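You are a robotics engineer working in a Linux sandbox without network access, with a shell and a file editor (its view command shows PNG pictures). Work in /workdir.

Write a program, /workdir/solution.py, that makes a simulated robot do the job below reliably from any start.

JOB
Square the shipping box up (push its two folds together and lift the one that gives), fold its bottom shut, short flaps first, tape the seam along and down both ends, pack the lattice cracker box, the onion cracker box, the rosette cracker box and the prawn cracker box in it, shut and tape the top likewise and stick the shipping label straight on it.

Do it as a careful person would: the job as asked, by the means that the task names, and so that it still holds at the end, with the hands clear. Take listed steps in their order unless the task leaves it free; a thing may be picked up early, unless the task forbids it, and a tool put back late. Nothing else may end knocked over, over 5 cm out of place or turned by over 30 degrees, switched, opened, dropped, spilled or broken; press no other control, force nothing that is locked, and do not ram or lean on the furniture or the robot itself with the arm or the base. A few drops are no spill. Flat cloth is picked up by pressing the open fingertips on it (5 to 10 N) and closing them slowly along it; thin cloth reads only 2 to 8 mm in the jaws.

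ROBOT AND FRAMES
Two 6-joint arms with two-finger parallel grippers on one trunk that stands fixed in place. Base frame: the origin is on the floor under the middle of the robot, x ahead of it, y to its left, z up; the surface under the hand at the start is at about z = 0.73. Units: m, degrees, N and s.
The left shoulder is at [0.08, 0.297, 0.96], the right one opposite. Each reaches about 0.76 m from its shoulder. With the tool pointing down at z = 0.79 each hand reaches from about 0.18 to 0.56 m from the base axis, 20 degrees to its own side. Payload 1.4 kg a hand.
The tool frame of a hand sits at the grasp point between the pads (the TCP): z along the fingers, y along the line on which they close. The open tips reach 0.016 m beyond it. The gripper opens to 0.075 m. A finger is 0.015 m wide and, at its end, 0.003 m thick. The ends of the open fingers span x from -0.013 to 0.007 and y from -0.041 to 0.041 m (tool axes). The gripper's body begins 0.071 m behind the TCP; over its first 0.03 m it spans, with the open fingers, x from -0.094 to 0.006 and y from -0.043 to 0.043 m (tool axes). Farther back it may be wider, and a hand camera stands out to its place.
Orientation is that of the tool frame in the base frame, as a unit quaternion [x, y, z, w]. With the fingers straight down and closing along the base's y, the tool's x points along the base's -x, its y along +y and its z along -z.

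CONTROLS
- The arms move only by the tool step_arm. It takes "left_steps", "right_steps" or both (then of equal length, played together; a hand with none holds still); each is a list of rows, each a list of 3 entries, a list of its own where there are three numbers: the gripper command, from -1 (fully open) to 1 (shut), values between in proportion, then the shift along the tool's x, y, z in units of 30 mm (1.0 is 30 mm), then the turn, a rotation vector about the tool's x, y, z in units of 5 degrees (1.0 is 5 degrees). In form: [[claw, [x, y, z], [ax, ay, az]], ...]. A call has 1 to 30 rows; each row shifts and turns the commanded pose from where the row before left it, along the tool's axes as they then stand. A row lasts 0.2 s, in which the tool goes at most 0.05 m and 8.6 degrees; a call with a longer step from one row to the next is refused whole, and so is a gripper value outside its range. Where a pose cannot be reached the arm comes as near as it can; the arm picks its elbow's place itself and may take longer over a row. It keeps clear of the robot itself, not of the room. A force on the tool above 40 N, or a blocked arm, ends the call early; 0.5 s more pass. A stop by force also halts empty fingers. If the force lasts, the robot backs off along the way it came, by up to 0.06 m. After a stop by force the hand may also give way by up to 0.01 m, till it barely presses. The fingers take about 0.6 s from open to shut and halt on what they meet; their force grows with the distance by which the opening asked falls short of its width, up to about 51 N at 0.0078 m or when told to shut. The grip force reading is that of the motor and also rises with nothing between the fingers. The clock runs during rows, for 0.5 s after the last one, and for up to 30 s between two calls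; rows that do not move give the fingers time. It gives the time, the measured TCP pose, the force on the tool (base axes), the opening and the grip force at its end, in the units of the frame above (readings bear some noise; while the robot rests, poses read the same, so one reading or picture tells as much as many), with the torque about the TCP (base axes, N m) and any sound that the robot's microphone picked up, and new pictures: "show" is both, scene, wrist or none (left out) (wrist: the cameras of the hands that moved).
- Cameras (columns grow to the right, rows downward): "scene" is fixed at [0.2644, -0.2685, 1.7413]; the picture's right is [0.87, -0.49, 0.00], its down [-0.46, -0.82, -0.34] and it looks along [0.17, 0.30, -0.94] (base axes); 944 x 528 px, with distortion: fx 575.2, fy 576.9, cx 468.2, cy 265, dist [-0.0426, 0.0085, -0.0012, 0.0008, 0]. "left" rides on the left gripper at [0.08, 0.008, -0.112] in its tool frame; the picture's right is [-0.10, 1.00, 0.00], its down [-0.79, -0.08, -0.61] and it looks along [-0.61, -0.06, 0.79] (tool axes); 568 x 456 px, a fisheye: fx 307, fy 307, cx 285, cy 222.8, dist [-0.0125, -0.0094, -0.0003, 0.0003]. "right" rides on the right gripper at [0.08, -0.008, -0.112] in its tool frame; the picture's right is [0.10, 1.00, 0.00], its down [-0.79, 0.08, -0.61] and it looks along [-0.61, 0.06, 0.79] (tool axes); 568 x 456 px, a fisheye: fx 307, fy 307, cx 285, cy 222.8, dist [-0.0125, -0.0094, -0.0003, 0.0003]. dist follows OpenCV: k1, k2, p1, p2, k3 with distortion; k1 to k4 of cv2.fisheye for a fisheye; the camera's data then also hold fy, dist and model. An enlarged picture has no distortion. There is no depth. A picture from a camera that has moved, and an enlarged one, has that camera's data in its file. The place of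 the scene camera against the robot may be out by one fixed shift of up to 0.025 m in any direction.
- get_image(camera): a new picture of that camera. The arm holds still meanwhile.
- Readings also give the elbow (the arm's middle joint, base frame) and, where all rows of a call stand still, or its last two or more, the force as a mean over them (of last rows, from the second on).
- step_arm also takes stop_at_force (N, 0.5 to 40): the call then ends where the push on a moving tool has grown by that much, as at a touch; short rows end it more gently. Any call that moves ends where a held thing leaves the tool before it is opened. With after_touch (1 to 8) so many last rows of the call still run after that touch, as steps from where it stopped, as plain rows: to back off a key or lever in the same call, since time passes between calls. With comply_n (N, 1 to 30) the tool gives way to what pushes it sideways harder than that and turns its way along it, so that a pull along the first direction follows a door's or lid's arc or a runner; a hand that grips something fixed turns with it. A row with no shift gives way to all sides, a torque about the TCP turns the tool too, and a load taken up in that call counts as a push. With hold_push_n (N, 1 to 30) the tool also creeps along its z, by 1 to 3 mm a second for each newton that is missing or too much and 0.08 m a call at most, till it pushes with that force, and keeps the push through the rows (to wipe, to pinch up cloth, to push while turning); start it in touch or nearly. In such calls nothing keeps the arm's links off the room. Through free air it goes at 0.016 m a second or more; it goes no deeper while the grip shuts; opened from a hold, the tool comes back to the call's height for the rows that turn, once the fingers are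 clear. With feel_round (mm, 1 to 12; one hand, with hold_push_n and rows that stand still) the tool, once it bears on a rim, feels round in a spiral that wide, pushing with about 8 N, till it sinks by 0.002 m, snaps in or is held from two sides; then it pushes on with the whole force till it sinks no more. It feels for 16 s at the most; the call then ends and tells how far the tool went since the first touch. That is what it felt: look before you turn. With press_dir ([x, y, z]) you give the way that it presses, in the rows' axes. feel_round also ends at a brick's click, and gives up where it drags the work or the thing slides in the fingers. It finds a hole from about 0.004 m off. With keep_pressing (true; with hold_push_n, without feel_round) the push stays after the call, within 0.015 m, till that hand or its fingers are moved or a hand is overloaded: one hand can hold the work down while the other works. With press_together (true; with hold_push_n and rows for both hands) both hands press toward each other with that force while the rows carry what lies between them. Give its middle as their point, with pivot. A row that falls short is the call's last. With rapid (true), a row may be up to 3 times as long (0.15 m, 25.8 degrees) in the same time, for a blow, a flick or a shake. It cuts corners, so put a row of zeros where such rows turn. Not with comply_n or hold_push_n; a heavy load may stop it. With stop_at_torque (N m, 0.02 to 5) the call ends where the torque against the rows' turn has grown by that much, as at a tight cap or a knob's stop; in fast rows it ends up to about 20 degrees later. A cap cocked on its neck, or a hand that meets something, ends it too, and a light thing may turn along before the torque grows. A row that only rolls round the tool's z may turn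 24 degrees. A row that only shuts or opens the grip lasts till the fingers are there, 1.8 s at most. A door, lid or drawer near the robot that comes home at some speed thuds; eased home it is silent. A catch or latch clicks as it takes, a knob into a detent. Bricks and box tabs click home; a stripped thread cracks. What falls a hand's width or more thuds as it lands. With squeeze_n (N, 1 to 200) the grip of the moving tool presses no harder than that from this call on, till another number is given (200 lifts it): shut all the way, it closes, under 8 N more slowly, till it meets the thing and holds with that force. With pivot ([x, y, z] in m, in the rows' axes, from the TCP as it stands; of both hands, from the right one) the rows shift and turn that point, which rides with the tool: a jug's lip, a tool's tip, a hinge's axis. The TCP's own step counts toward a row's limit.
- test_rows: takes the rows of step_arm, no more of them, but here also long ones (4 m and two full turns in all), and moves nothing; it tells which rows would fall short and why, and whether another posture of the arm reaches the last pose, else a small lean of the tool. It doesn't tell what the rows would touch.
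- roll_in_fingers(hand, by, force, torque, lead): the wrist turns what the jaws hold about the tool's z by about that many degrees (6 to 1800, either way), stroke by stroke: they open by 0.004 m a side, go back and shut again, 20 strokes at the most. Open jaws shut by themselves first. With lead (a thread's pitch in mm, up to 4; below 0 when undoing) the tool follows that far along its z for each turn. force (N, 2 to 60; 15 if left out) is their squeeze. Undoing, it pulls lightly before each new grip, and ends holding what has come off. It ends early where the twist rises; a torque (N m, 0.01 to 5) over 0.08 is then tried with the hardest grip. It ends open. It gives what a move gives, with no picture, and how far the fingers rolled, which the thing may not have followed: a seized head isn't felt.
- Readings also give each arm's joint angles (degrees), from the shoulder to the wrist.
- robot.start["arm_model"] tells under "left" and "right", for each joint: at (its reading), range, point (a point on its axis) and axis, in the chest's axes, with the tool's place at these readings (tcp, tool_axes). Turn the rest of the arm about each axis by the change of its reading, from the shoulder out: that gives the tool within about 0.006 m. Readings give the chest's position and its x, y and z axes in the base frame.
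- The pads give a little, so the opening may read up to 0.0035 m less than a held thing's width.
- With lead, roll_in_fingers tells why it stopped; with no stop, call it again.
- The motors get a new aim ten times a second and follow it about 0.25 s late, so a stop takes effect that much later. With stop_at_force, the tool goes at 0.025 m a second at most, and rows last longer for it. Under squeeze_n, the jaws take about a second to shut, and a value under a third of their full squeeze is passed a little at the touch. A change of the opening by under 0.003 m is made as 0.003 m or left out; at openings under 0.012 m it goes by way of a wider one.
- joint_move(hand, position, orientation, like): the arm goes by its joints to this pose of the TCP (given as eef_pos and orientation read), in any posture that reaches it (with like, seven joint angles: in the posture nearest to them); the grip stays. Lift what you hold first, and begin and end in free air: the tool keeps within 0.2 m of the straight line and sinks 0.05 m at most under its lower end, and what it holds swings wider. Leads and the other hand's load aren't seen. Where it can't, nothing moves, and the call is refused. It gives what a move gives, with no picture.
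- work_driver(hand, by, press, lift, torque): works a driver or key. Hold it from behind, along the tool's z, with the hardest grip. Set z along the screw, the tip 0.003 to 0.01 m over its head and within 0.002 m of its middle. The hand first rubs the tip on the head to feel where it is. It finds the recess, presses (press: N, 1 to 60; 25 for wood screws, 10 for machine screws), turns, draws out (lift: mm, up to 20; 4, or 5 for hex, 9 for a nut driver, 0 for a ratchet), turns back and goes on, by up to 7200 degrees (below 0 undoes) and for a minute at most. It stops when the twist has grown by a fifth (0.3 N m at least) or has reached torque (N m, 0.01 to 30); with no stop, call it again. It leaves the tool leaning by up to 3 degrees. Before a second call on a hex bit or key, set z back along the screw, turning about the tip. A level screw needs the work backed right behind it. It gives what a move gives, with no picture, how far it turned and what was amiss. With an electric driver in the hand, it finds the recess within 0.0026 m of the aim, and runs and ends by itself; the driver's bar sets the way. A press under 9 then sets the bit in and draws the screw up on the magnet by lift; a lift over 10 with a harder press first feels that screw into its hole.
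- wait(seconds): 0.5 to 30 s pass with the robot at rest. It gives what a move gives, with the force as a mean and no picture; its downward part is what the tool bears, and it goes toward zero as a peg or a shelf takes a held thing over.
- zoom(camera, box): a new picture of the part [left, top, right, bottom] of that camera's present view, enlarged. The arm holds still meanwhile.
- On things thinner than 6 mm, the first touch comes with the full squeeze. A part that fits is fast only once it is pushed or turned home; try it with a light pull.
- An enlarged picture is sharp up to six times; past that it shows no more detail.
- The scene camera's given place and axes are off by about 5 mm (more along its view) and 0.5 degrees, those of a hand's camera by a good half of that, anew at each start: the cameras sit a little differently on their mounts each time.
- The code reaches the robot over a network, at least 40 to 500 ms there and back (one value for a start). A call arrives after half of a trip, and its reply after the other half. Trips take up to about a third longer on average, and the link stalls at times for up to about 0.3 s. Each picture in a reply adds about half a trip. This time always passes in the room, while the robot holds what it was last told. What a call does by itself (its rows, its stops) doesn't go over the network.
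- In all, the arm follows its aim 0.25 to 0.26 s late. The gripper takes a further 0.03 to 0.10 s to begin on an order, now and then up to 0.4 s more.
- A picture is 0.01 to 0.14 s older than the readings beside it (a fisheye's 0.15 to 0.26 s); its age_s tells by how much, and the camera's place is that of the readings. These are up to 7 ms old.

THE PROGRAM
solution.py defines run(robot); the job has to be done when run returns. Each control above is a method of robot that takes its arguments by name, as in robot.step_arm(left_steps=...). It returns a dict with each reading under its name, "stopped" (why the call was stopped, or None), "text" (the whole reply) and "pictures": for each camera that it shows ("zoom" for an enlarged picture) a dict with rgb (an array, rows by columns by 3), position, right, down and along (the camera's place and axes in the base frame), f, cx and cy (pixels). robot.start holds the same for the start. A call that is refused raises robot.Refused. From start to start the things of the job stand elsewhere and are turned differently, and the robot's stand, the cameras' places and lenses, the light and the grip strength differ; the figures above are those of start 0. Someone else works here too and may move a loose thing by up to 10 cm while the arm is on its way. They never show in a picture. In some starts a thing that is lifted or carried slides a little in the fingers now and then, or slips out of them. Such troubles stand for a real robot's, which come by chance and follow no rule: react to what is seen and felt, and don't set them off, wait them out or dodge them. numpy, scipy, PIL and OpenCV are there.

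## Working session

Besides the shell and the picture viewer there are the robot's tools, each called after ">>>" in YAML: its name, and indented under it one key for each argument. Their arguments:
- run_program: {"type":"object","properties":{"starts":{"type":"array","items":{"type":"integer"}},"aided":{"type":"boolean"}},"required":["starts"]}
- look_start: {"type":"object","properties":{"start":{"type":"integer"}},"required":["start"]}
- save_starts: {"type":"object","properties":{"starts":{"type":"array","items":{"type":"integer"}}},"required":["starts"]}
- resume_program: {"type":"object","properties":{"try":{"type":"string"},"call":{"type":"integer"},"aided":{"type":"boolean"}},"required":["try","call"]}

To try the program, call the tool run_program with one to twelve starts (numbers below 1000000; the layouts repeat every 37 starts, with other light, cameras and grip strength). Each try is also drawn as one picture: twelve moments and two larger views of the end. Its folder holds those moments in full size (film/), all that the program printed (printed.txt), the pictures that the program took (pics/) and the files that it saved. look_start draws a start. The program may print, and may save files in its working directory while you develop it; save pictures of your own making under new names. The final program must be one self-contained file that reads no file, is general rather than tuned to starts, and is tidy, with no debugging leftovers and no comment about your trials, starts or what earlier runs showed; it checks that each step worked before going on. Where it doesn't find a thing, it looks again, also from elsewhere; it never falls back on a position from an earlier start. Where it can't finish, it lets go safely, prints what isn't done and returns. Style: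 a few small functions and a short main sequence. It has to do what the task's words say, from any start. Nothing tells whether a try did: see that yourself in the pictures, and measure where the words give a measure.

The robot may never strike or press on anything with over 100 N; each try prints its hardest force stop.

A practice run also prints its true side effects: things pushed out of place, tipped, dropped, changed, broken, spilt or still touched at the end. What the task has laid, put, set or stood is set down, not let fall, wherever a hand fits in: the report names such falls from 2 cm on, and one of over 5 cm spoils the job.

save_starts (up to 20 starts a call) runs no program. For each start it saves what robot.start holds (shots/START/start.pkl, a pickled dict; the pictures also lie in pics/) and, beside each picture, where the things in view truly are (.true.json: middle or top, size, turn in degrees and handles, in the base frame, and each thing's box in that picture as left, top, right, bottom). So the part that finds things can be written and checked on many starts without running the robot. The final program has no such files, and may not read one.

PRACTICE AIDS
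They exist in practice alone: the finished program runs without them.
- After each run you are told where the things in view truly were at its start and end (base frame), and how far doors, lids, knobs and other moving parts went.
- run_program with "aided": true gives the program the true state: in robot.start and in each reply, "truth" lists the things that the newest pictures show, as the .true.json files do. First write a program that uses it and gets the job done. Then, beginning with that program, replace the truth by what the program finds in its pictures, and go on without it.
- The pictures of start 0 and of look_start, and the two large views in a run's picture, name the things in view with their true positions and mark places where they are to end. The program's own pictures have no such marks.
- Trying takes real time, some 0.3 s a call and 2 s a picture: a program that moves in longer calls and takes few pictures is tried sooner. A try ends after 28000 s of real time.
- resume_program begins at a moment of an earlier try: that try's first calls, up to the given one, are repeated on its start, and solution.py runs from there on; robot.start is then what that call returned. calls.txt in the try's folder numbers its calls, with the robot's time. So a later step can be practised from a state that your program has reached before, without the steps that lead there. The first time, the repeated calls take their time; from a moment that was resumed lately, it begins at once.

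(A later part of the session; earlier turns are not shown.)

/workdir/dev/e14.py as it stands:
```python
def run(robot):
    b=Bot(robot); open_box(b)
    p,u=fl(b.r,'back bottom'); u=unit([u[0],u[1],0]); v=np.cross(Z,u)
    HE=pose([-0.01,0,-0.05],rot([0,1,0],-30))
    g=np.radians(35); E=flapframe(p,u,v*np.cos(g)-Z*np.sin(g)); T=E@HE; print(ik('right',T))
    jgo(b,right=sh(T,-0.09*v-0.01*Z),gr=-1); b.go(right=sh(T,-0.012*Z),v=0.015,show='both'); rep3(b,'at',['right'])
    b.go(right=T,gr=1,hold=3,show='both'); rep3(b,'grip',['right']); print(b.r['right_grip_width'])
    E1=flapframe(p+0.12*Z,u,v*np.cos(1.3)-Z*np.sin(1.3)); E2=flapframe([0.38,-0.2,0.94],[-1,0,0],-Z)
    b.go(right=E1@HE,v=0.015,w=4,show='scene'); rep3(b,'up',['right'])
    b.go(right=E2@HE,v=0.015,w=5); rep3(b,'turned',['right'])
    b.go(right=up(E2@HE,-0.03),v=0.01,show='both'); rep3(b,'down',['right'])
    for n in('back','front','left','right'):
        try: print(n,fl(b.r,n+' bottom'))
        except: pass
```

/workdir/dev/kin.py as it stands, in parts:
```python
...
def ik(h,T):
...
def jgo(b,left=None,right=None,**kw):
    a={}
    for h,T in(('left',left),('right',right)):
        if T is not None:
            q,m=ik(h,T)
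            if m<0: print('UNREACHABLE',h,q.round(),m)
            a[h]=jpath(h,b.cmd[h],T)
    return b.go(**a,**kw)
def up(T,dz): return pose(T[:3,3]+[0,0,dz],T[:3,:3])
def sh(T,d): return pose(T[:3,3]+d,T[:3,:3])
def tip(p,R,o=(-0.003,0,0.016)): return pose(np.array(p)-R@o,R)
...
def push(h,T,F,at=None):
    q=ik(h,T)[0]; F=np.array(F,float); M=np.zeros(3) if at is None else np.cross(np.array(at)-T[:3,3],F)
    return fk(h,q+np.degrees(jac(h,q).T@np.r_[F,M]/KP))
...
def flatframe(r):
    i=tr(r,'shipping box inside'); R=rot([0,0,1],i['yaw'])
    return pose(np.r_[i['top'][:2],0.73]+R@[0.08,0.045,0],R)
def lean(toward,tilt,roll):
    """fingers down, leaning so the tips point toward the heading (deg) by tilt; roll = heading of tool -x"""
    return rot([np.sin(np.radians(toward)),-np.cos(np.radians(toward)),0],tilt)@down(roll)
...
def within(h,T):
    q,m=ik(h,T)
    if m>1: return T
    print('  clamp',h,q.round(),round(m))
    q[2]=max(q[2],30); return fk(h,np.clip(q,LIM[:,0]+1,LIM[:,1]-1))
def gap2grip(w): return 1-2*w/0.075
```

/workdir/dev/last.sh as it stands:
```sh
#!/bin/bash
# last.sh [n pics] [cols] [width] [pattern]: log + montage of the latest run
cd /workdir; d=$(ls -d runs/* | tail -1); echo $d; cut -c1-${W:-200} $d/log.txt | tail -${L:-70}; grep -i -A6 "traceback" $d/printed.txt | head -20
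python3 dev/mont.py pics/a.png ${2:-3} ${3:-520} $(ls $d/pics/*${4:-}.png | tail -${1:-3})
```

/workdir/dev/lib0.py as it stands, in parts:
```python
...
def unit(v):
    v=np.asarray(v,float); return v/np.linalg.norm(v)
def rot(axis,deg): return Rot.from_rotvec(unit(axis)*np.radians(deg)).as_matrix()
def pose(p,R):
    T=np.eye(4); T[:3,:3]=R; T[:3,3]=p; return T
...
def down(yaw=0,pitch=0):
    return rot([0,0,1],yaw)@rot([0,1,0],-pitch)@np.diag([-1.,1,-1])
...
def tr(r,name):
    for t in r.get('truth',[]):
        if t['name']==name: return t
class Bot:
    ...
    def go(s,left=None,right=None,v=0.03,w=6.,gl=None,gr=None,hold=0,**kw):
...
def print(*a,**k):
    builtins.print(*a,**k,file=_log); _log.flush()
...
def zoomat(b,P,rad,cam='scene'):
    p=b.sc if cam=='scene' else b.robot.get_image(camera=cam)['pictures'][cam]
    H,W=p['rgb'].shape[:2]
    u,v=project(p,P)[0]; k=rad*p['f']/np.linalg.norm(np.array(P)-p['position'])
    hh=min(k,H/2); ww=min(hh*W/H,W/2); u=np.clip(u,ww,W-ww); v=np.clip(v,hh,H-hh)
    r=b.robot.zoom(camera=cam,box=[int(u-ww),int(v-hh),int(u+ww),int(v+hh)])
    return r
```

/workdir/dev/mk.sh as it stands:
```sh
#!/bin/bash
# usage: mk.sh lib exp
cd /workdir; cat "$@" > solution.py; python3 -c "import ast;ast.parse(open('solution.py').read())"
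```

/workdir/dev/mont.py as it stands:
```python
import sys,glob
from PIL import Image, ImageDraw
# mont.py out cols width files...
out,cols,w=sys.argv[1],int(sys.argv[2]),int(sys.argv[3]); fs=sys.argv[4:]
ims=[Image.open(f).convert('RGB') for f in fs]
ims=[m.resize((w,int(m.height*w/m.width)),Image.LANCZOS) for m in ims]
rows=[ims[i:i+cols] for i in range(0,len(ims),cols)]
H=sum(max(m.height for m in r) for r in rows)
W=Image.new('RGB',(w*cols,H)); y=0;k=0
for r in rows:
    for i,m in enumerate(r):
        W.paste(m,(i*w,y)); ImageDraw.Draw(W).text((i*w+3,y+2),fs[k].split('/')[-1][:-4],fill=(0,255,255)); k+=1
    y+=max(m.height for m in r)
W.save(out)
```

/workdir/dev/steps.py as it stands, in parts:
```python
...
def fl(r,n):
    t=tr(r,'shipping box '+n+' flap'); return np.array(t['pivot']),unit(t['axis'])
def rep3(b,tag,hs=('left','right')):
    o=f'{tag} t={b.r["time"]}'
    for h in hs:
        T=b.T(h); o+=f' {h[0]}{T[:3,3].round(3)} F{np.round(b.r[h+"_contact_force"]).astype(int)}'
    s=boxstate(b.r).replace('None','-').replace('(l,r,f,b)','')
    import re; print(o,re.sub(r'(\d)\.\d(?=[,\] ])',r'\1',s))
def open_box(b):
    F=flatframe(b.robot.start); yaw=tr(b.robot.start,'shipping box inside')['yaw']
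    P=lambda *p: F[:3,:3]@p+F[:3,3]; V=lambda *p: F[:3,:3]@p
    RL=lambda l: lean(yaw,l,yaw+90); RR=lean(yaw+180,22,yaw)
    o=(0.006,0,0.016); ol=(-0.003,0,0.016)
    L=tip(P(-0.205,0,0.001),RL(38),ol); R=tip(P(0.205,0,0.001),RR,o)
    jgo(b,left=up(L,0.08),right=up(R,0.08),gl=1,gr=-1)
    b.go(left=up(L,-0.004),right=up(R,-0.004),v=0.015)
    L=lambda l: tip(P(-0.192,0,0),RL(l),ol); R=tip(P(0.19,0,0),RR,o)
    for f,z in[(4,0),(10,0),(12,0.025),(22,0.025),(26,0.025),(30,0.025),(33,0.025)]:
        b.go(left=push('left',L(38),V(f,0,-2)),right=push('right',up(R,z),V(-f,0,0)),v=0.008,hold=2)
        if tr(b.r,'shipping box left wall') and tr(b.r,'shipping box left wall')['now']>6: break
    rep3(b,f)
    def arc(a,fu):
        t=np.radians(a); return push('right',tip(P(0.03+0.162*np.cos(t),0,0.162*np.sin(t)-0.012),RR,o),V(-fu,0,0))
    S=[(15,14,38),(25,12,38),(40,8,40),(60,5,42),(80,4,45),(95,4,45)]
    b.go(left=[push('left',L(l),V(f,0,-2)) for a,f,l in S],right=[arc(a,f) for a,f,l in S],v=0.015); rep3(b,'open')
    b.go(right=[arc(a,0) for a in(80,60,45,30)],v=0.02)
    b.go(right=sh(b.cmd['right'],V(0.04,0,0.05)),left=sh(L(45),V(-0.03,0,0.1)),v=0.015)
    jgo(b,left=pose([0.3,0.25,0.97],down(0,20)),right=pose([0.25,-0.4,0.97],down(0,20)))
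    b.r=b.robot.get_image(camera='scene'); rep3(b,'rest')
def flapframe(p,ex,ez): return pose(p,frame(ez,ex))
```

```bash
cd /workdir; dev/last.sh 4 2 600 scene
```

```text
runs/019_start4
33 t=18.1 l[ 0.416 -0.034  0.835] F[-1  0 -1] r[ 0.429 -0.206  0.823] F[0 0 0] box [0.408, -0.015, 0.732] yaw -79 tilt 0 wall 2 bot [0, -, 0, 0] top [0, -, 0, 0]
open t=22.9 l[0.387 0.05  0.75 ] F[ 0 -1  1] r[ 0.437 -0.15   0.894] F[ 1 -1  0] box [0.408, -0.015, 0.732] yaw -79 tilt 0 wall 2 bot [0, -, 0, 0] top [0, -, 0, 0]
Traceback (most recent call last):
  File "solution.py", line 246, in run
    b=Bot(robot); open_box(b)
```

View /workdir/pics/a.png

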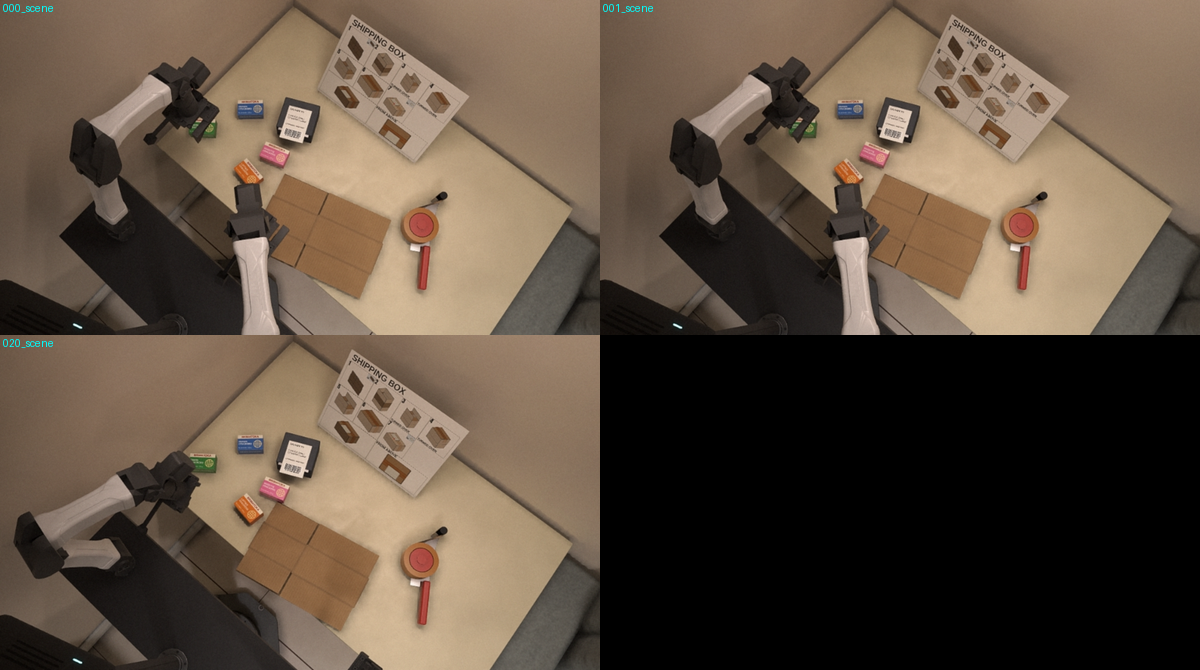

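```bash
cd /workdir; python3 - <<'E'
s=open('dev/steps.py').read()
s=s.replace("""    L=lambda l: tip(P(-0.192,0,0),RL(l),ol); R=tip(P(0.19,0,0),RR,o)
    for f,z in[(4,0),(10,0),(12,0.025),(22,0.025),(26,0.025),(30,0.025),(33,0.025)]:
        b.go(left=push('left',L(38),V(f,0,-2)),right=push('right',up(R,z),V(-f,0,0)),v=0.008,hold=2)""","""    F[:3,3]-=V(0.013,0,0)
    L=lambda l: tip(P(-0.192,0,0),RL(l),ol); R=tip(P(0.19,0,0),RR,o)
    for f,z in[(0,0),(5,0),(10,0),(12,0.025),(22,0.025),(26,0.025),(30,0.025),(33,0.025)]:
        b.go(left=push('left',L(38),V(0.9*f,0,-7)),right=push('right',up(R,z),V(-f,0,0)),v=0.008,hold=2); rep3(b,f)""")
s=s.replace("    rep3(b,f)\n    def arc","    def arc").replace("V(f,0,-2)) for a,f,l in S]","V(0.9*f,0,-5)) for a,f,l in S]")
s=s.replace("b.r=b.robot.get_image(camera='scene'); rep3(b,'rest')","look(b); rep3(b,'rest')")
s+='''
def look(b,cam='scene'):
    r=b.robot.get_image(camera=cam); b.r=dict(b.r); b.r['truth']=r.get('truth',[]); return r['pictures'][cam]
'''
open('dev/steps.py','w').write(s)
E
dev/mk.sh dev/lib0.py dev/kin.py dev/gun.py dev/steps.py dev/e14.py
```

```text
(no output)
```

>>> run_program:
  starts: [4]
  aided: true

```text
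start 4: the program crashed; ended at 34 s after 17 calls; force stops 0; side effects: none; picture: runs/020_start4/film.png
truly, at the start (base frame, m): shipping box middle [0.415, -0.058, 0.732], turned -75.0 degrees; lattice cracker box middle [0.433, 0.164, 0.749], turned -99.0 degrees; shipping box inside top [0.372, -0.07, 0.813], turned -75.0 degrees; onion cracker box middle [0.453, 0.389, 0.749], turned -52.0 degrees; rosette cracker box middle [0.537, 0.143, 0.749], turned -73.0 degrees; prawn cracker box middle [0.607, 0.312, 0.749], turned -49.0 degrees; shipping label middle [0.648, 0.145, 0.805], turned -66.0 degrees; shipping box left bottom flap middle [0.323, -0.052, 0.738], turned to 0.0 degrees (shut 90.0, open 0.0); shipping box front bottom flap middle [0.327, -0.083, 0.732], turned to 0.0 degrees (shut 90.0, open 0.0); shipping box left wall middle [0.407, -0.029, 0.738], turned to 2.0 degrees (shut 90.0, open 0.0); shipping box back bottom flap middle [0.369, -0.237, 0.741], turned to 0.0 degrees (shut 90.0, open 0.0); shipping box left top flap middle [0.491, -0.006, 0.738], turned to 0.0 degrees (shut 90.0, open 0.0); shipping box front top flap middle [0.503, -0.034, 0.732], turned to 0.0 degrees (shut 90.0, open 0.0); shipping box back wall middle [0.457, -0.212, 0.741], turned to 178.0 degrees (shut 90.0, open 0.0); label feeder middle [0.672, 0.156, 0.767], turned -66.0 degrees; shipping box back top flap middle [0.546, -0.188, 0.741], turned to 0.0 degrees (shut 90.0, open 0.0)
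truly, at the end (base frame, m): shipping box middle [0.406, -0.008, 0.732], turned -79.0 degrees; lattice cracker box middle [0.43, 0.172, 0.749], turned -102.0 degrees; shipping box inside top [0.362, -0.016, 0.813], turned -79.0 degrees; onion cracker box middle [0.453, 0.389, 0.749], turned -52.0 degrees; rosette cracker box middle [0.537, 0.143, 0.749], turned -73.0 degrees; prawn cracker box middle [0.607, 0.312, 0.749], turned -49.0 degrees; shipping label middle [0.648, 0.145, 0.805], turned -66.0 degrees; shipping box left bottom flap middle [0.314, 0.005, 0.738], turned to 0.0 degrees (shut 90.0, open 0.0); shipping box right bottom flap middle [0.355, -0.211, 0.735], turned to -0.0 degrees (shut 90.0, open 0.0); shipping box left wall middle [0.4, 0.021, 0.738], turned to 2.0 degrees (shut 90.0, open 0.0); shipping box back bottom flap middle [0.346, -0.182, 0.741], turned to 0.0 degrees (shut 90.0, open 0.0); shipping box front bottom flap middle [0.316, -0.025, 0.732], turned to 0.0 degrees (shut 90.0, open 0.0); shipping box left top flap middle [0.486, 0.038, 0.738], turned to 0.0 degrees (shut 90.0, open 0.0); shipping box front top flap middle [0.496, 0.009, 0.732], turned to 0.0 degrees (shut 90.0, open 0.0); shipping box back wall middle [0.435, -0.165, 0.741], turned to 178.0 degrees (shut 90.0, open 0.0); label feeder middle [0.672, 0.156, 0.767], turned -66.0 degrees
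truly, parts that move: shipping box left bottom flap turns from 90 (shut) to 0 (open) degrees: 0 at the start, 0 to 0 on the way, 0 at the end; shipping box front bottom flap turns from 90 (shut) to 0 (open) degrees: 0 at the start, 0 to 0 on the way, 0 at the end; shipping box left wall turns from 90 (shut) to 0 (open) degrees: 2 at the start, 2 to 2 on the way, 2 at the end; shipping box back bottom flap turns from 90 (shut) to 0 (open) degrees: 0 at the start, 0 to 0 on the way, 0 at the end; shipping box left top flap turns from 90 (shut) to 0 (open) degrees: 0 at the start, 0 to 0 on the way, 0 at the end; shipping box front top flap turns from 90 (shut) to 0 (open) degrees: 0 at the start, 0 to 0 on the way, 0 at the end; shipping box back wall turns from 90 (shut) to 0 (open) degrees: 178 at the start, 178 to 178 on the way, 178 at the end; shipping box back top flap turns from 90 (shut) to 0 (open) degrees: 0 at the start, 0 to 0 on the way, 0 at the end
Traceback (most recent call last):
  File "solution.py", line 253, in run
    jgo(b,right=sh(T,-0.09*v-0.01*Z),gr=-1); b.go(right=sh(T,-0.012*Z),v=0.015,show='both'); rep3(b,'at',['right'])
    ~~~^^^^^^^^^^^^^^^^^^^^^^^^^^^^^^^^^^^^
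  File "solution.py", line 137, in jgo
    return b.go(**a,**kw)
           ~~~~^^^^^^^^^^
  File "solution.py", line 60, in go
    s.r=s.robot.step_arm(**args,**k2)
        ~~~~~~~~~~~~~~~~^^^^^^^^^^^^^
Refused: row 7 steps farther than a row can; nothing moved
```

```bash
cd /workdir; dev/last.sh 4 2 600 scene
```

```text
runs/020_start4
0 t=7.6 l[0.382 0.071 0.747] F[-1  1  8] r[ 0.493 -0.343  0.754] F[ 0 -7  7] box [0.415, -0.058, 0.732] yaw -75 tilt 0 wall 2 bot [0, -, 0, 0] top [0, -, 0, 0]
5 t=9.4 l[0.383 0.068 0.747] F[-1  3  6] r[ 0.482 -0.301  0.755] F[0 0 2] box [0.413, -0.035, 0.732] yaw -77 tilt 0 wall 2 bot [0, -, 0, 0] top [0, -, 0, 0]
10 t=11.2 l[0.385 0.058 0.746] F[0 1 1] r[ 0.471 -0.281  0.758] F[ 0 -1  1] box [0.407, -0.013, 0.732] yaw -78 tilt 0 wall 2 bot [0, -, 0, 0] top [0, -, 0, 0]
12 t=13.0 l[0.388 0.054 0.748] F[0 0 1] r[ 0.457 -0.268  0.774] F[ 2  0 -2] box [0.406, -0.008, 0.732] yaw -79 tilt 0 wall 2 bot [0, -, 0, 0] top [0, -, 0, 0]
22 t=15.2 l[0.398 0.026 0.768] F[ 0  0 -1] r[ 0.441 -0.231  0.796] F[1 0 0] box [0.406, -0.008, 0.732] yaw -79 tilt 0 wall 2 bot [0, -, 0, 0] top [0, -, 0, 0]
26 t=16.8 l[0.404 0.015 0.779] F[ 0  1 -1] r[ 0.433 -0.217  0.805] F[-1  0  0] box [0.406, -0.008, 0.732] yaw -79 tilt 0 wall 2 bot [0, -, 0, 0] top [0, -, 0, 0]
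30 t=18.4 l[0.406 0.006 0.79 ] F[-1  0 -1] r[ 0.428 -0.205  0.816] F[-1  1  0] box [0.406, -0.008, 0.732] yaw -79 tilt 0 wall 2 bot [0, -, 0, 0] top [0, -, 0, 0]
33 t=19.8 l[ 0.408 -0.002  0.799] F[ 0  0 -1] r[ 0.425 -0.195  0.821] F[0 0 0] box [0.406, -0.008, 0.732] yaw -79 tilt 0 wall 2 bot [0, -, 0, 0] top [0, -, 0, 0]
open t=24.6 l[0.383 0.061 0.749] F[ 0 -3  5] r[ 0.435 -0.136  0.892] F[ 3 -1 -1] box [0.406, -0.008, 0.732] yaw -79 tilt 0 wall 2 bot [0, -, 0, 0] top [0, -, 0, 0]
rest t=33.6 l[0.299 0.248 0.965] F[ 1  0 -1] r[ 0.252 -0.399  0.97 ] F[2 0 2] box [0.406, -0.008, 0.732] yaw -79 tilt 0 wall 2 bot [0, -, 0, 0] top [0, -, 0, 0]
(array([ 19.6746,  50.3966, 171.0181, -98.8205,  67.2377, -84.5997]), np.float64(-10.82045000234126))
UNREACHABLE right [  29. -250.  179.  192.   75.  -79.] -162.3740855215811
  clamp right [-68. -65. 136. 101.  63. -91.] -13
  clamp right [165. -51. 140. 119. 101. 139.] -31
  clamp right [152. -48. 141.  89. 103. 120.] -4
  clamp right [156. -45. 142.  91. 104. 123.] -8
  clamp right [160. -42. 144.  93. 104. 126.] -12
  clamp right [165. -38. 146.  93. 104. 129.] -17
  clamp right [169. -34. 148.  93. 103. 131.] -21
  clamp right [172. -29. 150.  92. 102. 133.] -24
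  clamp right [154. -26. 153.  83. 102. 119.] -6
  clamp right [161. -22. 156.  78. 102. 121.] -13
  clamp right [167. -17. 157.  73. 102. 123.] -19
  clamp right [174. -11. 159.  68. 102. 125.] -26
  clamp right [180.  -4. 160.  62. 102. 126.] -32
  clamp right [151.  -1. 162.  58. 103. 116.] -3
  clamp right [156.   2. 163.  54. 104. 116.] -8
  clamp right [161.   6. 164.  49. 105. 116.] -13
  clamp right [167.  11. 166.  44. 105. 117.] -19
  clamp right [173.  16. 166.  39. 105. 117.] -25
  clamp right [180.  21. 167.  34. 104. 118.] -32
  clamp right [-173.   27.  167.   29.  103.  120.] -25
  clamp right [-150.   37.  170.   19.  100.  118.] -2
  clamp right [-155.   49.  172.    7.   99.  118.] -7
  clamp right [-165.   63.  172.   -6.  103.  114.] -17
  clamp right [-138.   73.  174.  -15.   94.  119.] -1
  clamp right [   8. -211.  172.  171.   63.  -83.] -123
  clamp right [  22. -222.  172.  176.   76.  -73.] -134
  clamp right [ 35. -92. 174.  82.  79. -61.] -4
  clamp right [ 38. -95. 176.  78.  81. -60.] -7
  clamp right [ 39. -99. 178.  74.  82. -61.] -11
  clamp right [  38. -103.  181.   71.   82.  -63.] -15
  clamp right [  37. -110.  184.   70.   82.  -66.] -22
  clamp right [  35. -122.  187.   74.   81.  -69.] -34
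  clamp right [  34. -152.  190.   97.   80.  -72.] -64
  clamp right [  32. -205.  188.  148.   79.  -75.] -117
  clamp right [  31. -237.  184.  178.   77.  -77.] -149
  clamp right [  29. -250.  179.  192.   75.  -79.] -162
Traceback (most recent call last):
  File "solution.py", line 253, in run
    jgo(b,right=sh(T,-0.09*v-0.01*Z),gr=-1); b.go(right=sh(T,-0.012*Z),v=0.015,show='both'); rep3(b,'at',['right'])
```

View /workdir/pics/a.png

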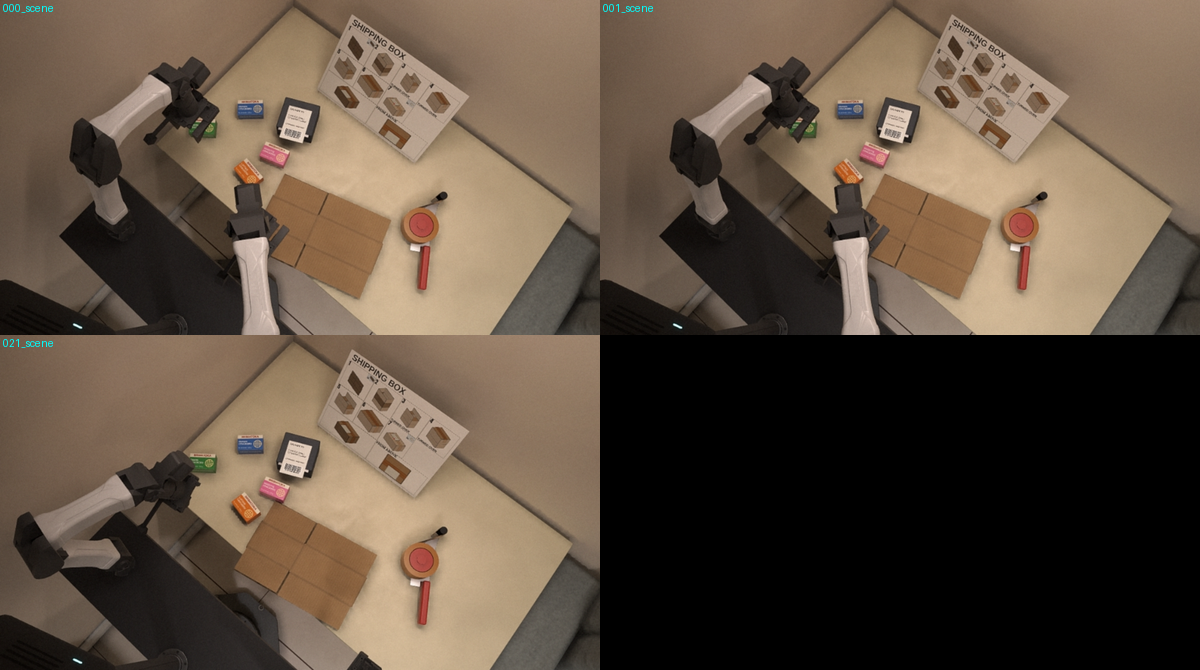

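```bash
cd /workdir; head -6 runs/020_start4/calls.txt; cat > dev/e15.py <<'E'
def run(robot):
    b=Bot(robot,'020_start4')
    zoomat(b,[0.385,0.07,0.74],0.1); zoomat(b,[0.49,-0.34,0.74],0.1)
    robot.get_image(camera='left'); robot.get_image(camera='right')
E
dev/mk.sh dev/lib0.py dev/kin.py dev/gun.py dev/steps.py dev/e15.py
```

```text
1 0.1 s get_image
2 3.9 s step_arm
3 5.8 s step_arm
4 7.6 s step_arm
5 9.4 s step_arm
6 11.2 s step_arm
```

>>> resume_program:
  try: "runs/020_start4"
  call: 4

```text
start 4: the program ran to its end; ended at 8 s after 5 calls; force stops 0; side effects: order lattice is still touched; picture: runs/021_start4/film.png
truly, at the start (base frame, m): shipping box middle [0.415, -0.058, 0.732], turned -75.0 degrees; lattice cracker box middle [0.433, 0.164, 0.749], turned -99.0 degrees; shipping box inside top [0.372, -0.07, 0.813], turned -75.0 degrees; onion cracker box middle [0.453, 0.389, 0.749], turned -52.0 degrees; rosette cracker box middle [0.537, 0.143, 0.749], turned -73.0 degrees; prawn cracker box middle [0.607, 0.312, 0.749], turned -49.0 degrees; shipping label middle [0.648, 0.145, 0.805], turned -66.0 degrees; shipping box left bottom flap middle [0.323, -0.052, 0.738], turned to 0.0 degrees (shut 90.0, open 0.0); shipping box front bottom flap middle [0.327, -0.083, 0.732], turned to 0.0 degrees (shut 90.0, open 0.0); shipping box left wall middle [0.407, -0.029, 0.738], turned to 2.0 degrees (shut 90.0, open 0.0); shipping box back bottom flap middle [0.369, -0.237, 0.741], turned to 0.0 degrees (shut 90.0, open 0.0); shipping box left top flap middle [0.491, -0.006, 0.738], turned to 0.0 degrees (shut 90.0, open 0.0); shipping box front top flap middle [0.503, -0.034, 0.732], turned to 0.0 degrees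 (shut 90.0, open 0.0); shipping box back wall middle [0.457, -0.212, 0.741], turned to 178.0 degrees (shut 90.0, open 0.0); label feeder middle [0.672, 0.156, 0.767], turned -66.0 degrees; shipping box back top flap middle [0.546, -0.188, 0.741], turned to 0.0 degrees (shut 90.0, open 0.0)
truly, at the end (base frame, m): shipping box middle [0.415, -0.058, 0.732], turned -75.0 degrees; lattice cracker box middle [0.433, 0.164, 0.749], turned -99.0 degrees; shipping box inside top [0.372, -0.07, 0.813], turned -75.0 degrees; onion cracker box middle [0.453, 0.389, 0.749], turned -52.0 degrees; rosette cracker box middle [0.537, 0.143, 0.749], turned -73.0 degrees; prawn cracker box middle [0.607, 0.312, 0.749], turned -49.0 degrees; shipping label middle [0.648, 0.145, 0.805], turned -66.0 degrees; shipping box left wall middle [0.407, -0.029, 0.738], turned to 2.0 degrees (shut 90.0, open 0.0); shipping box left top flap middle [0.491, -0.006, 0.738], turned to 0.0 degrees (shut 90.0, open 0.0); shipping box left bottom flap middle [0.323, -0.052, 0.738], turned to 0.0 degrees (shut 90.0, open 0.0); shipping box back wall middle [0.457, -0.212, 0.741], turned to 178.0 degrees (shut 90.0, open 0.0); red tape gun middle [0.622, -0.384, 0.759], turned 30.0 degrees; shipping box front top flap middle [0.503, -0.034, 0.732], turned to 0.0 degrees (shut 90.0, open 0.0); shipping box back bottom flap middle [0.369, -0.237, 0.741], turned to 0.0 degrees (shut 90.0, open 0.0); shipping box front bottom flap middle [0.327, -0.083, 0.732], turned to 0.0 degrees (shut 90.0, open 0.0); shipping box back top flap middle [0.546, -0.188, 0.741], turned to 0.0 degrees (shut 90.0, open 0.0)
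truly, parts that move: shipping box left bottom flap turns from 90 (shut) to 0 (open) degrees: 0 at the start, 0 to 0 on the way, 0 at the end; shipping box front bottom flap turns from 90 (shut) to 0 (open) degrees: 0 at the start, 0 to 0 on the way, 0 at the end; shipping box left wall turns from 90 (shut) to 0 (open) degrees: 2 at the start, 2 to 2 on the way, 2 at the end; shipping box back bottom flap turns from 90 (shut) to 0 (open) degrees: 0 at the start, 0 to 0 on the way, 0 at the end; shipping box left top flap turns from 90 (shut) to 0 (open) degrees: 0 at the start, 0 to 0 on the way, 0 at the end; shipping box front top flap turns from 90 (shut) to 0 (open) degrees: 0 at the start, 0 to 0 on the way, 0 at the end; shipping box back wall turns from 90 (shut) to 0 (open) degrees: 178 at the start, 178 to 178 on the way, 178 at the end; shipping box back top flap turns from 90 (shut) to 0 (open) degrees: 0 at the start, 0 to 0 on the way, 0 at the end
```

```bash
cd /workdir; dev/last.sh 4 2 600
```

```text
runs/021_start4
```

View /workdir/pics/a.png

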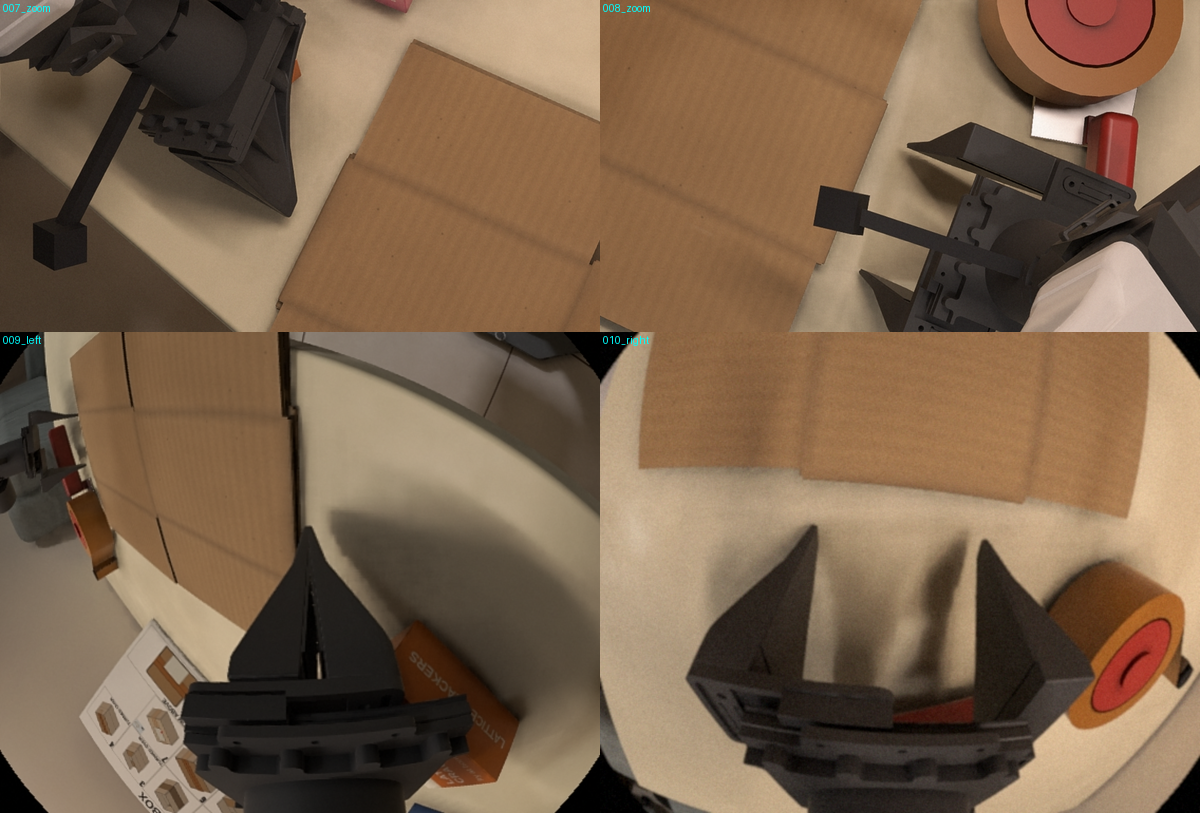

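```bash
cd /workdir
python3 - <<'E'
s=open('dev/steps.py').read()
a=s.index('def open_box'); e=s.index('def flapframe')
s=s[:a]+'''def open_box(b):
    F=flatframe(b.robot.start); yaw=tr(b.robot.start,'shipping box inside')['yaw']
    P=lambda *p: F[:3,:3]@p+F[:3,3]; V=lambda *p: F[:3,:3]@p
    RL=lean(yaw,20,yaw+90); RR=lean(yaw+180,20,yaw+90)
    L=tip(P(-0.205,0,0.001),RL); R=tip(P(0.205,0,0.001),RR)
    jgo(b,left=up(L,0.08),right=up(R,0.08),gl=1,gr=1)
    b.go(left=up(L,-0.004),right=up(R,-0.004),v=0.015)
    F[:3,3]-=V(0.012,0,0)
    L=tip(P(-0.193,0,0),RL); R=tip(P(0.192,0,0),RR)
    for f,z in[(0,0),(5,0),(10,0),(12,0.025),(22,0.025),(26,0.025),(30,0.025),(33,0.025)]:
        b.go(left=push('left',L,V(0.9*f,0,-7)),right=push('right',up(R,z),V(-f,0,0)),v=0.008,hold=2); rep3(b,f)
        if tr(b.r,'shipping box left wall') and tr(b.r,'shipping box left wall')['now']>6: break
    def arc(a,fu):
        t=np.radians(a); return push('right',tip(P(0.033+0.162*np.cos(t),0,0.162*np.sin(t)-0.012),RR),V(-fu,0,0))
    S=[(15,14),(25,12),(40,8),(60,5),(80,4)]
    b.go(left=[push('left',L,V(0.9*f,0,-5)) for a,f in S],right=[arc(a,f) for a,f in S],v=0.015); rep3(b,'open')
    b.go(right=[arc(a,0) for a in(60,45,30)],v=0.02)
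    b.go(right=sh(b.cmd['right'],V(0.03,0,0.05)),left=sh(L,V(-0.02,0,0.1)),v=0.015)
    jgo(b,left=pose([0.3,0.25,0.97],down(0,20)),right=pose([0.25,-0.4,0.97],down(0,20)))
    look(b); rep3(b,'rest'); assert tr(b.r,'shipping box left wall')['now']>12
def margin(h,Ts): return min(ik(h,T)[1] for T in Ts)
'''+s[e:]
open('dev/steps.py','w').write(s)
s=open('dev/kin.py').read()
s=s.replace("    print('  clamp',h,q.round(),round(m))\n","    assert m>-12,('unreachable',h,q.round(),m)\n    print('  clamp',h,q.round(),round(m))\n")
open('dev/kin.py','w').write(s)
E
cat > dev/e14.py <<'E'
def run(robot):
    b=Bot(robot); open_box(b); h='left'
    p,u=fl(b.r,'back bottom'); u=unit([u[0],u[1],0]); v=np.cross(Z,u)
    C=[]
    for psi in(20,30,40):
      for g in(25,35,45):
        HE=pose([0.0,0,-0.05],rot([0,1,0],-psi)); c=np.radians(g)
        T=flapframe(p-0.02*u,-u,v*np.cos(c)-Z*np.sin(c))@HE
        E1=flapframe(p+0.12*Z-0.02*u,-u,v*np.cos(1.2)-Z*np.sin(1.2)); E2=flapframe([0.40,-0.04,0.935],[-1,0,0],[0,-0.2,-1])
        Ts=[sh(T,-0.07*v),T,E1@HE,E2@HE]; C.append((margin(h,Ts),psi,g,Ts))
    m,psi,g,Ts=max(C,key=lambda c:c[0]); print(m,psi,g,[ik(h,T)[0].round() for T in Ts])
    jgo(b,left=Ts[0],gl=-1); b.go(left=up(Ts[1],-0.012),v=0.015,show='both'); rep3(b,'at',[h])
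    b.go(left=Ts[1],gl=1,hold=3,show='both'); rep3(b,'grip',[h]); print(b.r['left_grip_width'])
    b.go(left=Ts[2],v=0.015,w=4,show='scene'); rep3(b,'up',[h])
    b.go(left=Ts[3],v=0.015,w=5); rep3(b,'turned',[h])
    b.go(left=up(Ts[3],-0.025),v=0.01,show='both'); rep3(b,'down',[h])
    for n in('back','front','left','right'):
        try: print(n,fl(b.r,n+' bottom'))
        except: pass
E
dev/mk.sh dev/lib0.py dev/kin.py dev/gun.py dev/steps.py dev/e14.py
```

```text
(no output)
```

>>> run_program:
  starts: [4]
  aided: true

```text
start 4: the program crashed; ended at 33 s after 16 calls; force stops 0; side effects: none; picture: runs/022_start4/film.png
truly, at the start (base frame, m): shipping box middle [0.415, -0.058, 0.732], turned -75.0 degrees; lattice cracker box middle [0.433, 0.164, 0.749], turned -99.0 degrees; shipping box inside top [0.372, -0.07, 0.813], turned -75.0 degrees; onion cracker box middle [0.453, 0.389, 0.749], turned -52.0 degrees; rosette cracker box middle [0.537, 0.143, 0.749], turned -73.0 degrees; prawn cracker box middle [0.607, 0.312, 0.749], turned -49.0 degrees; shipping label middle [0.648, 0.145, 0.805], turned -66.0 degrees; shipping box left bottom flap middle [0.323, -0.052, 0.738], turned to 0.0 degrees (shut 90.0, open 0.0); shipping box front bottom flap middle [0.327, -0.083, 0.732], turned to 0.0 degrees (shut 90.0, open 0.0); shipping box left wall middle [0.407, -0.029, 0.738], turned to 2.0 degrees (shut 90.0, open 0.0); shipping box back bottom flap middle [0.369, -0.237, 0.741], turned to 0.0 degrees (shut 90.0, open 0.0); shipping box left top flap middle [0.491, -0.006, 0.738], turned to 0.0 degrees (shut 90.0, open 0.0); shipping box front top flap middle [0.503, -0.034, 0.732], turned to 0.0 degrees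 (shut 90.0, open 0.0); shipping box back wall middle [0.457, -0.212, 0.741], turned to 178.0 degrees (shut 90.0, open 0.0); label feeder middle [0.672, 0.156, 0.767], turned -66.0 degrees; shipping box back top flap middle [0.546, -0.188, 0.741], turned to 0.0 degrees (shut 90.0, open 0.0)
truly, at the end (base frame, m): shipping box middle [0.41, -0.042, 0.732], turned -76.0 degrees; lattice cracker box middle [0.433, 0.164, 0.749], turned -99.0 degrees; shipping box inside top [0.367, -0.053, 0.814], turned -76.0 degrees; onion cracker box middle [0.453, 0.389, 0.749], turned -52.0 degrees; rosette cracker box middle [0.537, 0.143, 0.749], turned -73.0 degrees; prawn cracker box middle [0.607, 0.312, 0.749], turned -49.0 degrees; shipping label middle [0.648, 0.145, 0.805], turned -66.0 degrees; shipping box right bottom flap middle [0.373, -0.248, 0.735], turned to 0.1 degrees (shut 90.0, open 0.0); shipping box back bottom flap middle [0.362, -0.22, 0.741], turned to 0.3 degrees (shut 90.0, open 0.0); shipping box left wall middle [0.403, -0.013, 0.738], turned to 2.0 degrees (shut 90.0, open 0.0); shipping box left bottom flap middle [0.318, -0.035, 0.738], turned to 0.1 degrees (shut 90.0, open 0.0); shipping box back wall middle [0.45, -0.197, 0.741], turned to 178.0 degrees (shut 90.0, open 0.0); shipping box left top flap middle [0.488, 0.009, 0.738], turned to 0.1 degrees (shut 90.0, open 0.0); shipping box front bottom flap middle [0.322, -0.065, 0.732], turned to 0.0 degrees (shut 90.0, open 0.0); shipping box front top flap middle [0.499, -0.019, 0.732], turned to -0.1 degrees (shut 90.0, open 0.0); label feeder middle [0.672, 0.156, 0.767], turned -66.0 degrees
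truly, parts that move: shipping box left bottom flap turns from 90 (shut) to 0 (open) degrees: 0 at the start, 0 to 0.1 on the way, 0.1 at the end; shipping box front bottom flap turns from 90 (shut) to 0 (open) degrees: 0 at the start, 0 to 0 on the way, 0 at the end; shipping box left wall turns from 90 (shut) to 0 (open) degrees: 2 at the start, 2 to 2 on the way, 2 at the end; shipping box back bottom flap turns from 90 (shut) to 0 (open) degrees: 0 at the start, 0 to 0.3 on the way, 0.3 at the end; shipping box left top flap turns from 90 (shut) to 0 (open) degrees: 0 at the start, 0 to 0.1 on the way, 0.1 at the end; shipping box front top flap turns from 90 (shut) to 0 (open) degrees: 0 at the start, -0.1 to 0 on the way, -0.1 at the end; shipping box back wall turns from 90 (shut) to 0 (open) degrees: 178 at the start, 178 to 178 on the way, 178 at the end; shipping box back top flap turns from 90 (shut) to 0 (open) degrees: 0 at the start, 0 to 0.3 on the way, 0.3 at the end
Traceback (most recent call last):
  File "solution.py", line 250, in run
    b=Bot(robot); open_box(b); h='left'
                  ~~~~~~~~^^^
  File "solution.py", line 243, in open_box
    look(b); rep3(b,'rest'); assert tr(b.r,'shipping box left wall')['now']>12
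                                    ^^^^^^^^^^^^^^^^^^^^^^^^^^^^^^^^^^^^^^^^^^
AssertionError
```

```bash
cd /workdir; W=260 dev/last.sh 4 2 600 scene
```

```text
runs/022_start4
0 t=7.5 l[0.378 0.07  0.741] F[0 0 6] r[ 0.488 -0.334  0.749] F[ 4 -3  3] box [0.415, -0.058, 0.732] yaw -75 tilt 0 wall 2 bot [0, -, 0, 0] top [0, -, 0, 0]
5 t=9.3 l[0.378 0.069 0.742] F[-2  5  4] r[ 0.479 -0.304  0.75 ] F[ 0 -3  2] box [0.411, -0.041, 0.732] yaw -75 tilt 0 wall 2 bot [0, -, 0, 0] top [0, -, 0, 0]
10 t=11.1 l[0.379 0.068 0.742] F[-3  9  5] r[ 0.479 -0.303  0.751] F[ 0 -6  1] box [0.411, -0.04, 0.732] yaw -75 tilt 0 wall 2 bot [0, -, 0, 0] top [0, -, 0, 0]
12 t=12.9 l[0.38  0.068 0.742] F[-3 10  6] r[ 0.477 -0.303  0.764] F[ 3 -9 -1] box [0.41, -0.041, 0.735] yaw -76 tilt 2 wall 2 bot [0, -, 0, 0] top [0, -, 0, 0]
22 t=15.5 l[0.381 0.066 0.743] F[-5 18  6] r[ 0.476 -0.3    0.767] F[  5 -17   0] box [0.41, -0.04, 0.736] yaw -76 tilt 2 wall 2 bot [0, -, 0, 0] top [0, -, 0, 0]
26 t=17.1 l[0.382 0.066 0.743] F[-5 21  4] r[ 0.476 -0.299  0.769] F[  7 -21  -1] box [0.41, -0.04, 0.737] yaw -75 tilt 2 wall 2 bot [0, -, 0, 0] top [0, -, 0, 0]
30 t=18.7 l[0.382 0.065 0.743] F[-7 24  5] r[ 0.476 -0.298  0.771] F[  8 -24   0] box [0.411, -0.04, 0.737] yaw -75 tilt 3 wall 2 bot [0, -, 0, 0] top [0, -, 0, 0]
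33 t=20.3 l[0.382 0.064 0.744] F[-6 27  6] r[ 0.476 -0.297  0.772] F[  8 -27   1] box [0.411, -0.04, 0.737] yaw -75 tilt 3 wall 2 bot [0, -, 0, 0] top [0, -, 0, 0]
open t=24.7 l[0.379 0.07  0.742] F[-2  4  5] r[ 0.499 -0.255  0.903] F[  6 -17   7] box [0.419, -0.027, 0.778] yaw -69 tilt 25 wall 2 bot [0, -, 0, 0] top [0, -, 0, 0]
rest t=33.3 l[0.303 0.247 0.971] F[0 0 0] r[ 0.252 -0.399  0.969] F[1 0 1] box [0.41, -0.042, 0.732] yaw -76 tilt 0 wall 2 bot [0, -, 0, 0] top [0, -, -0, 0]
Traceback (most recent call last):
  File "solution.py", line 250, in run
    b=Bot(robot); open_box(b); h='left'
```

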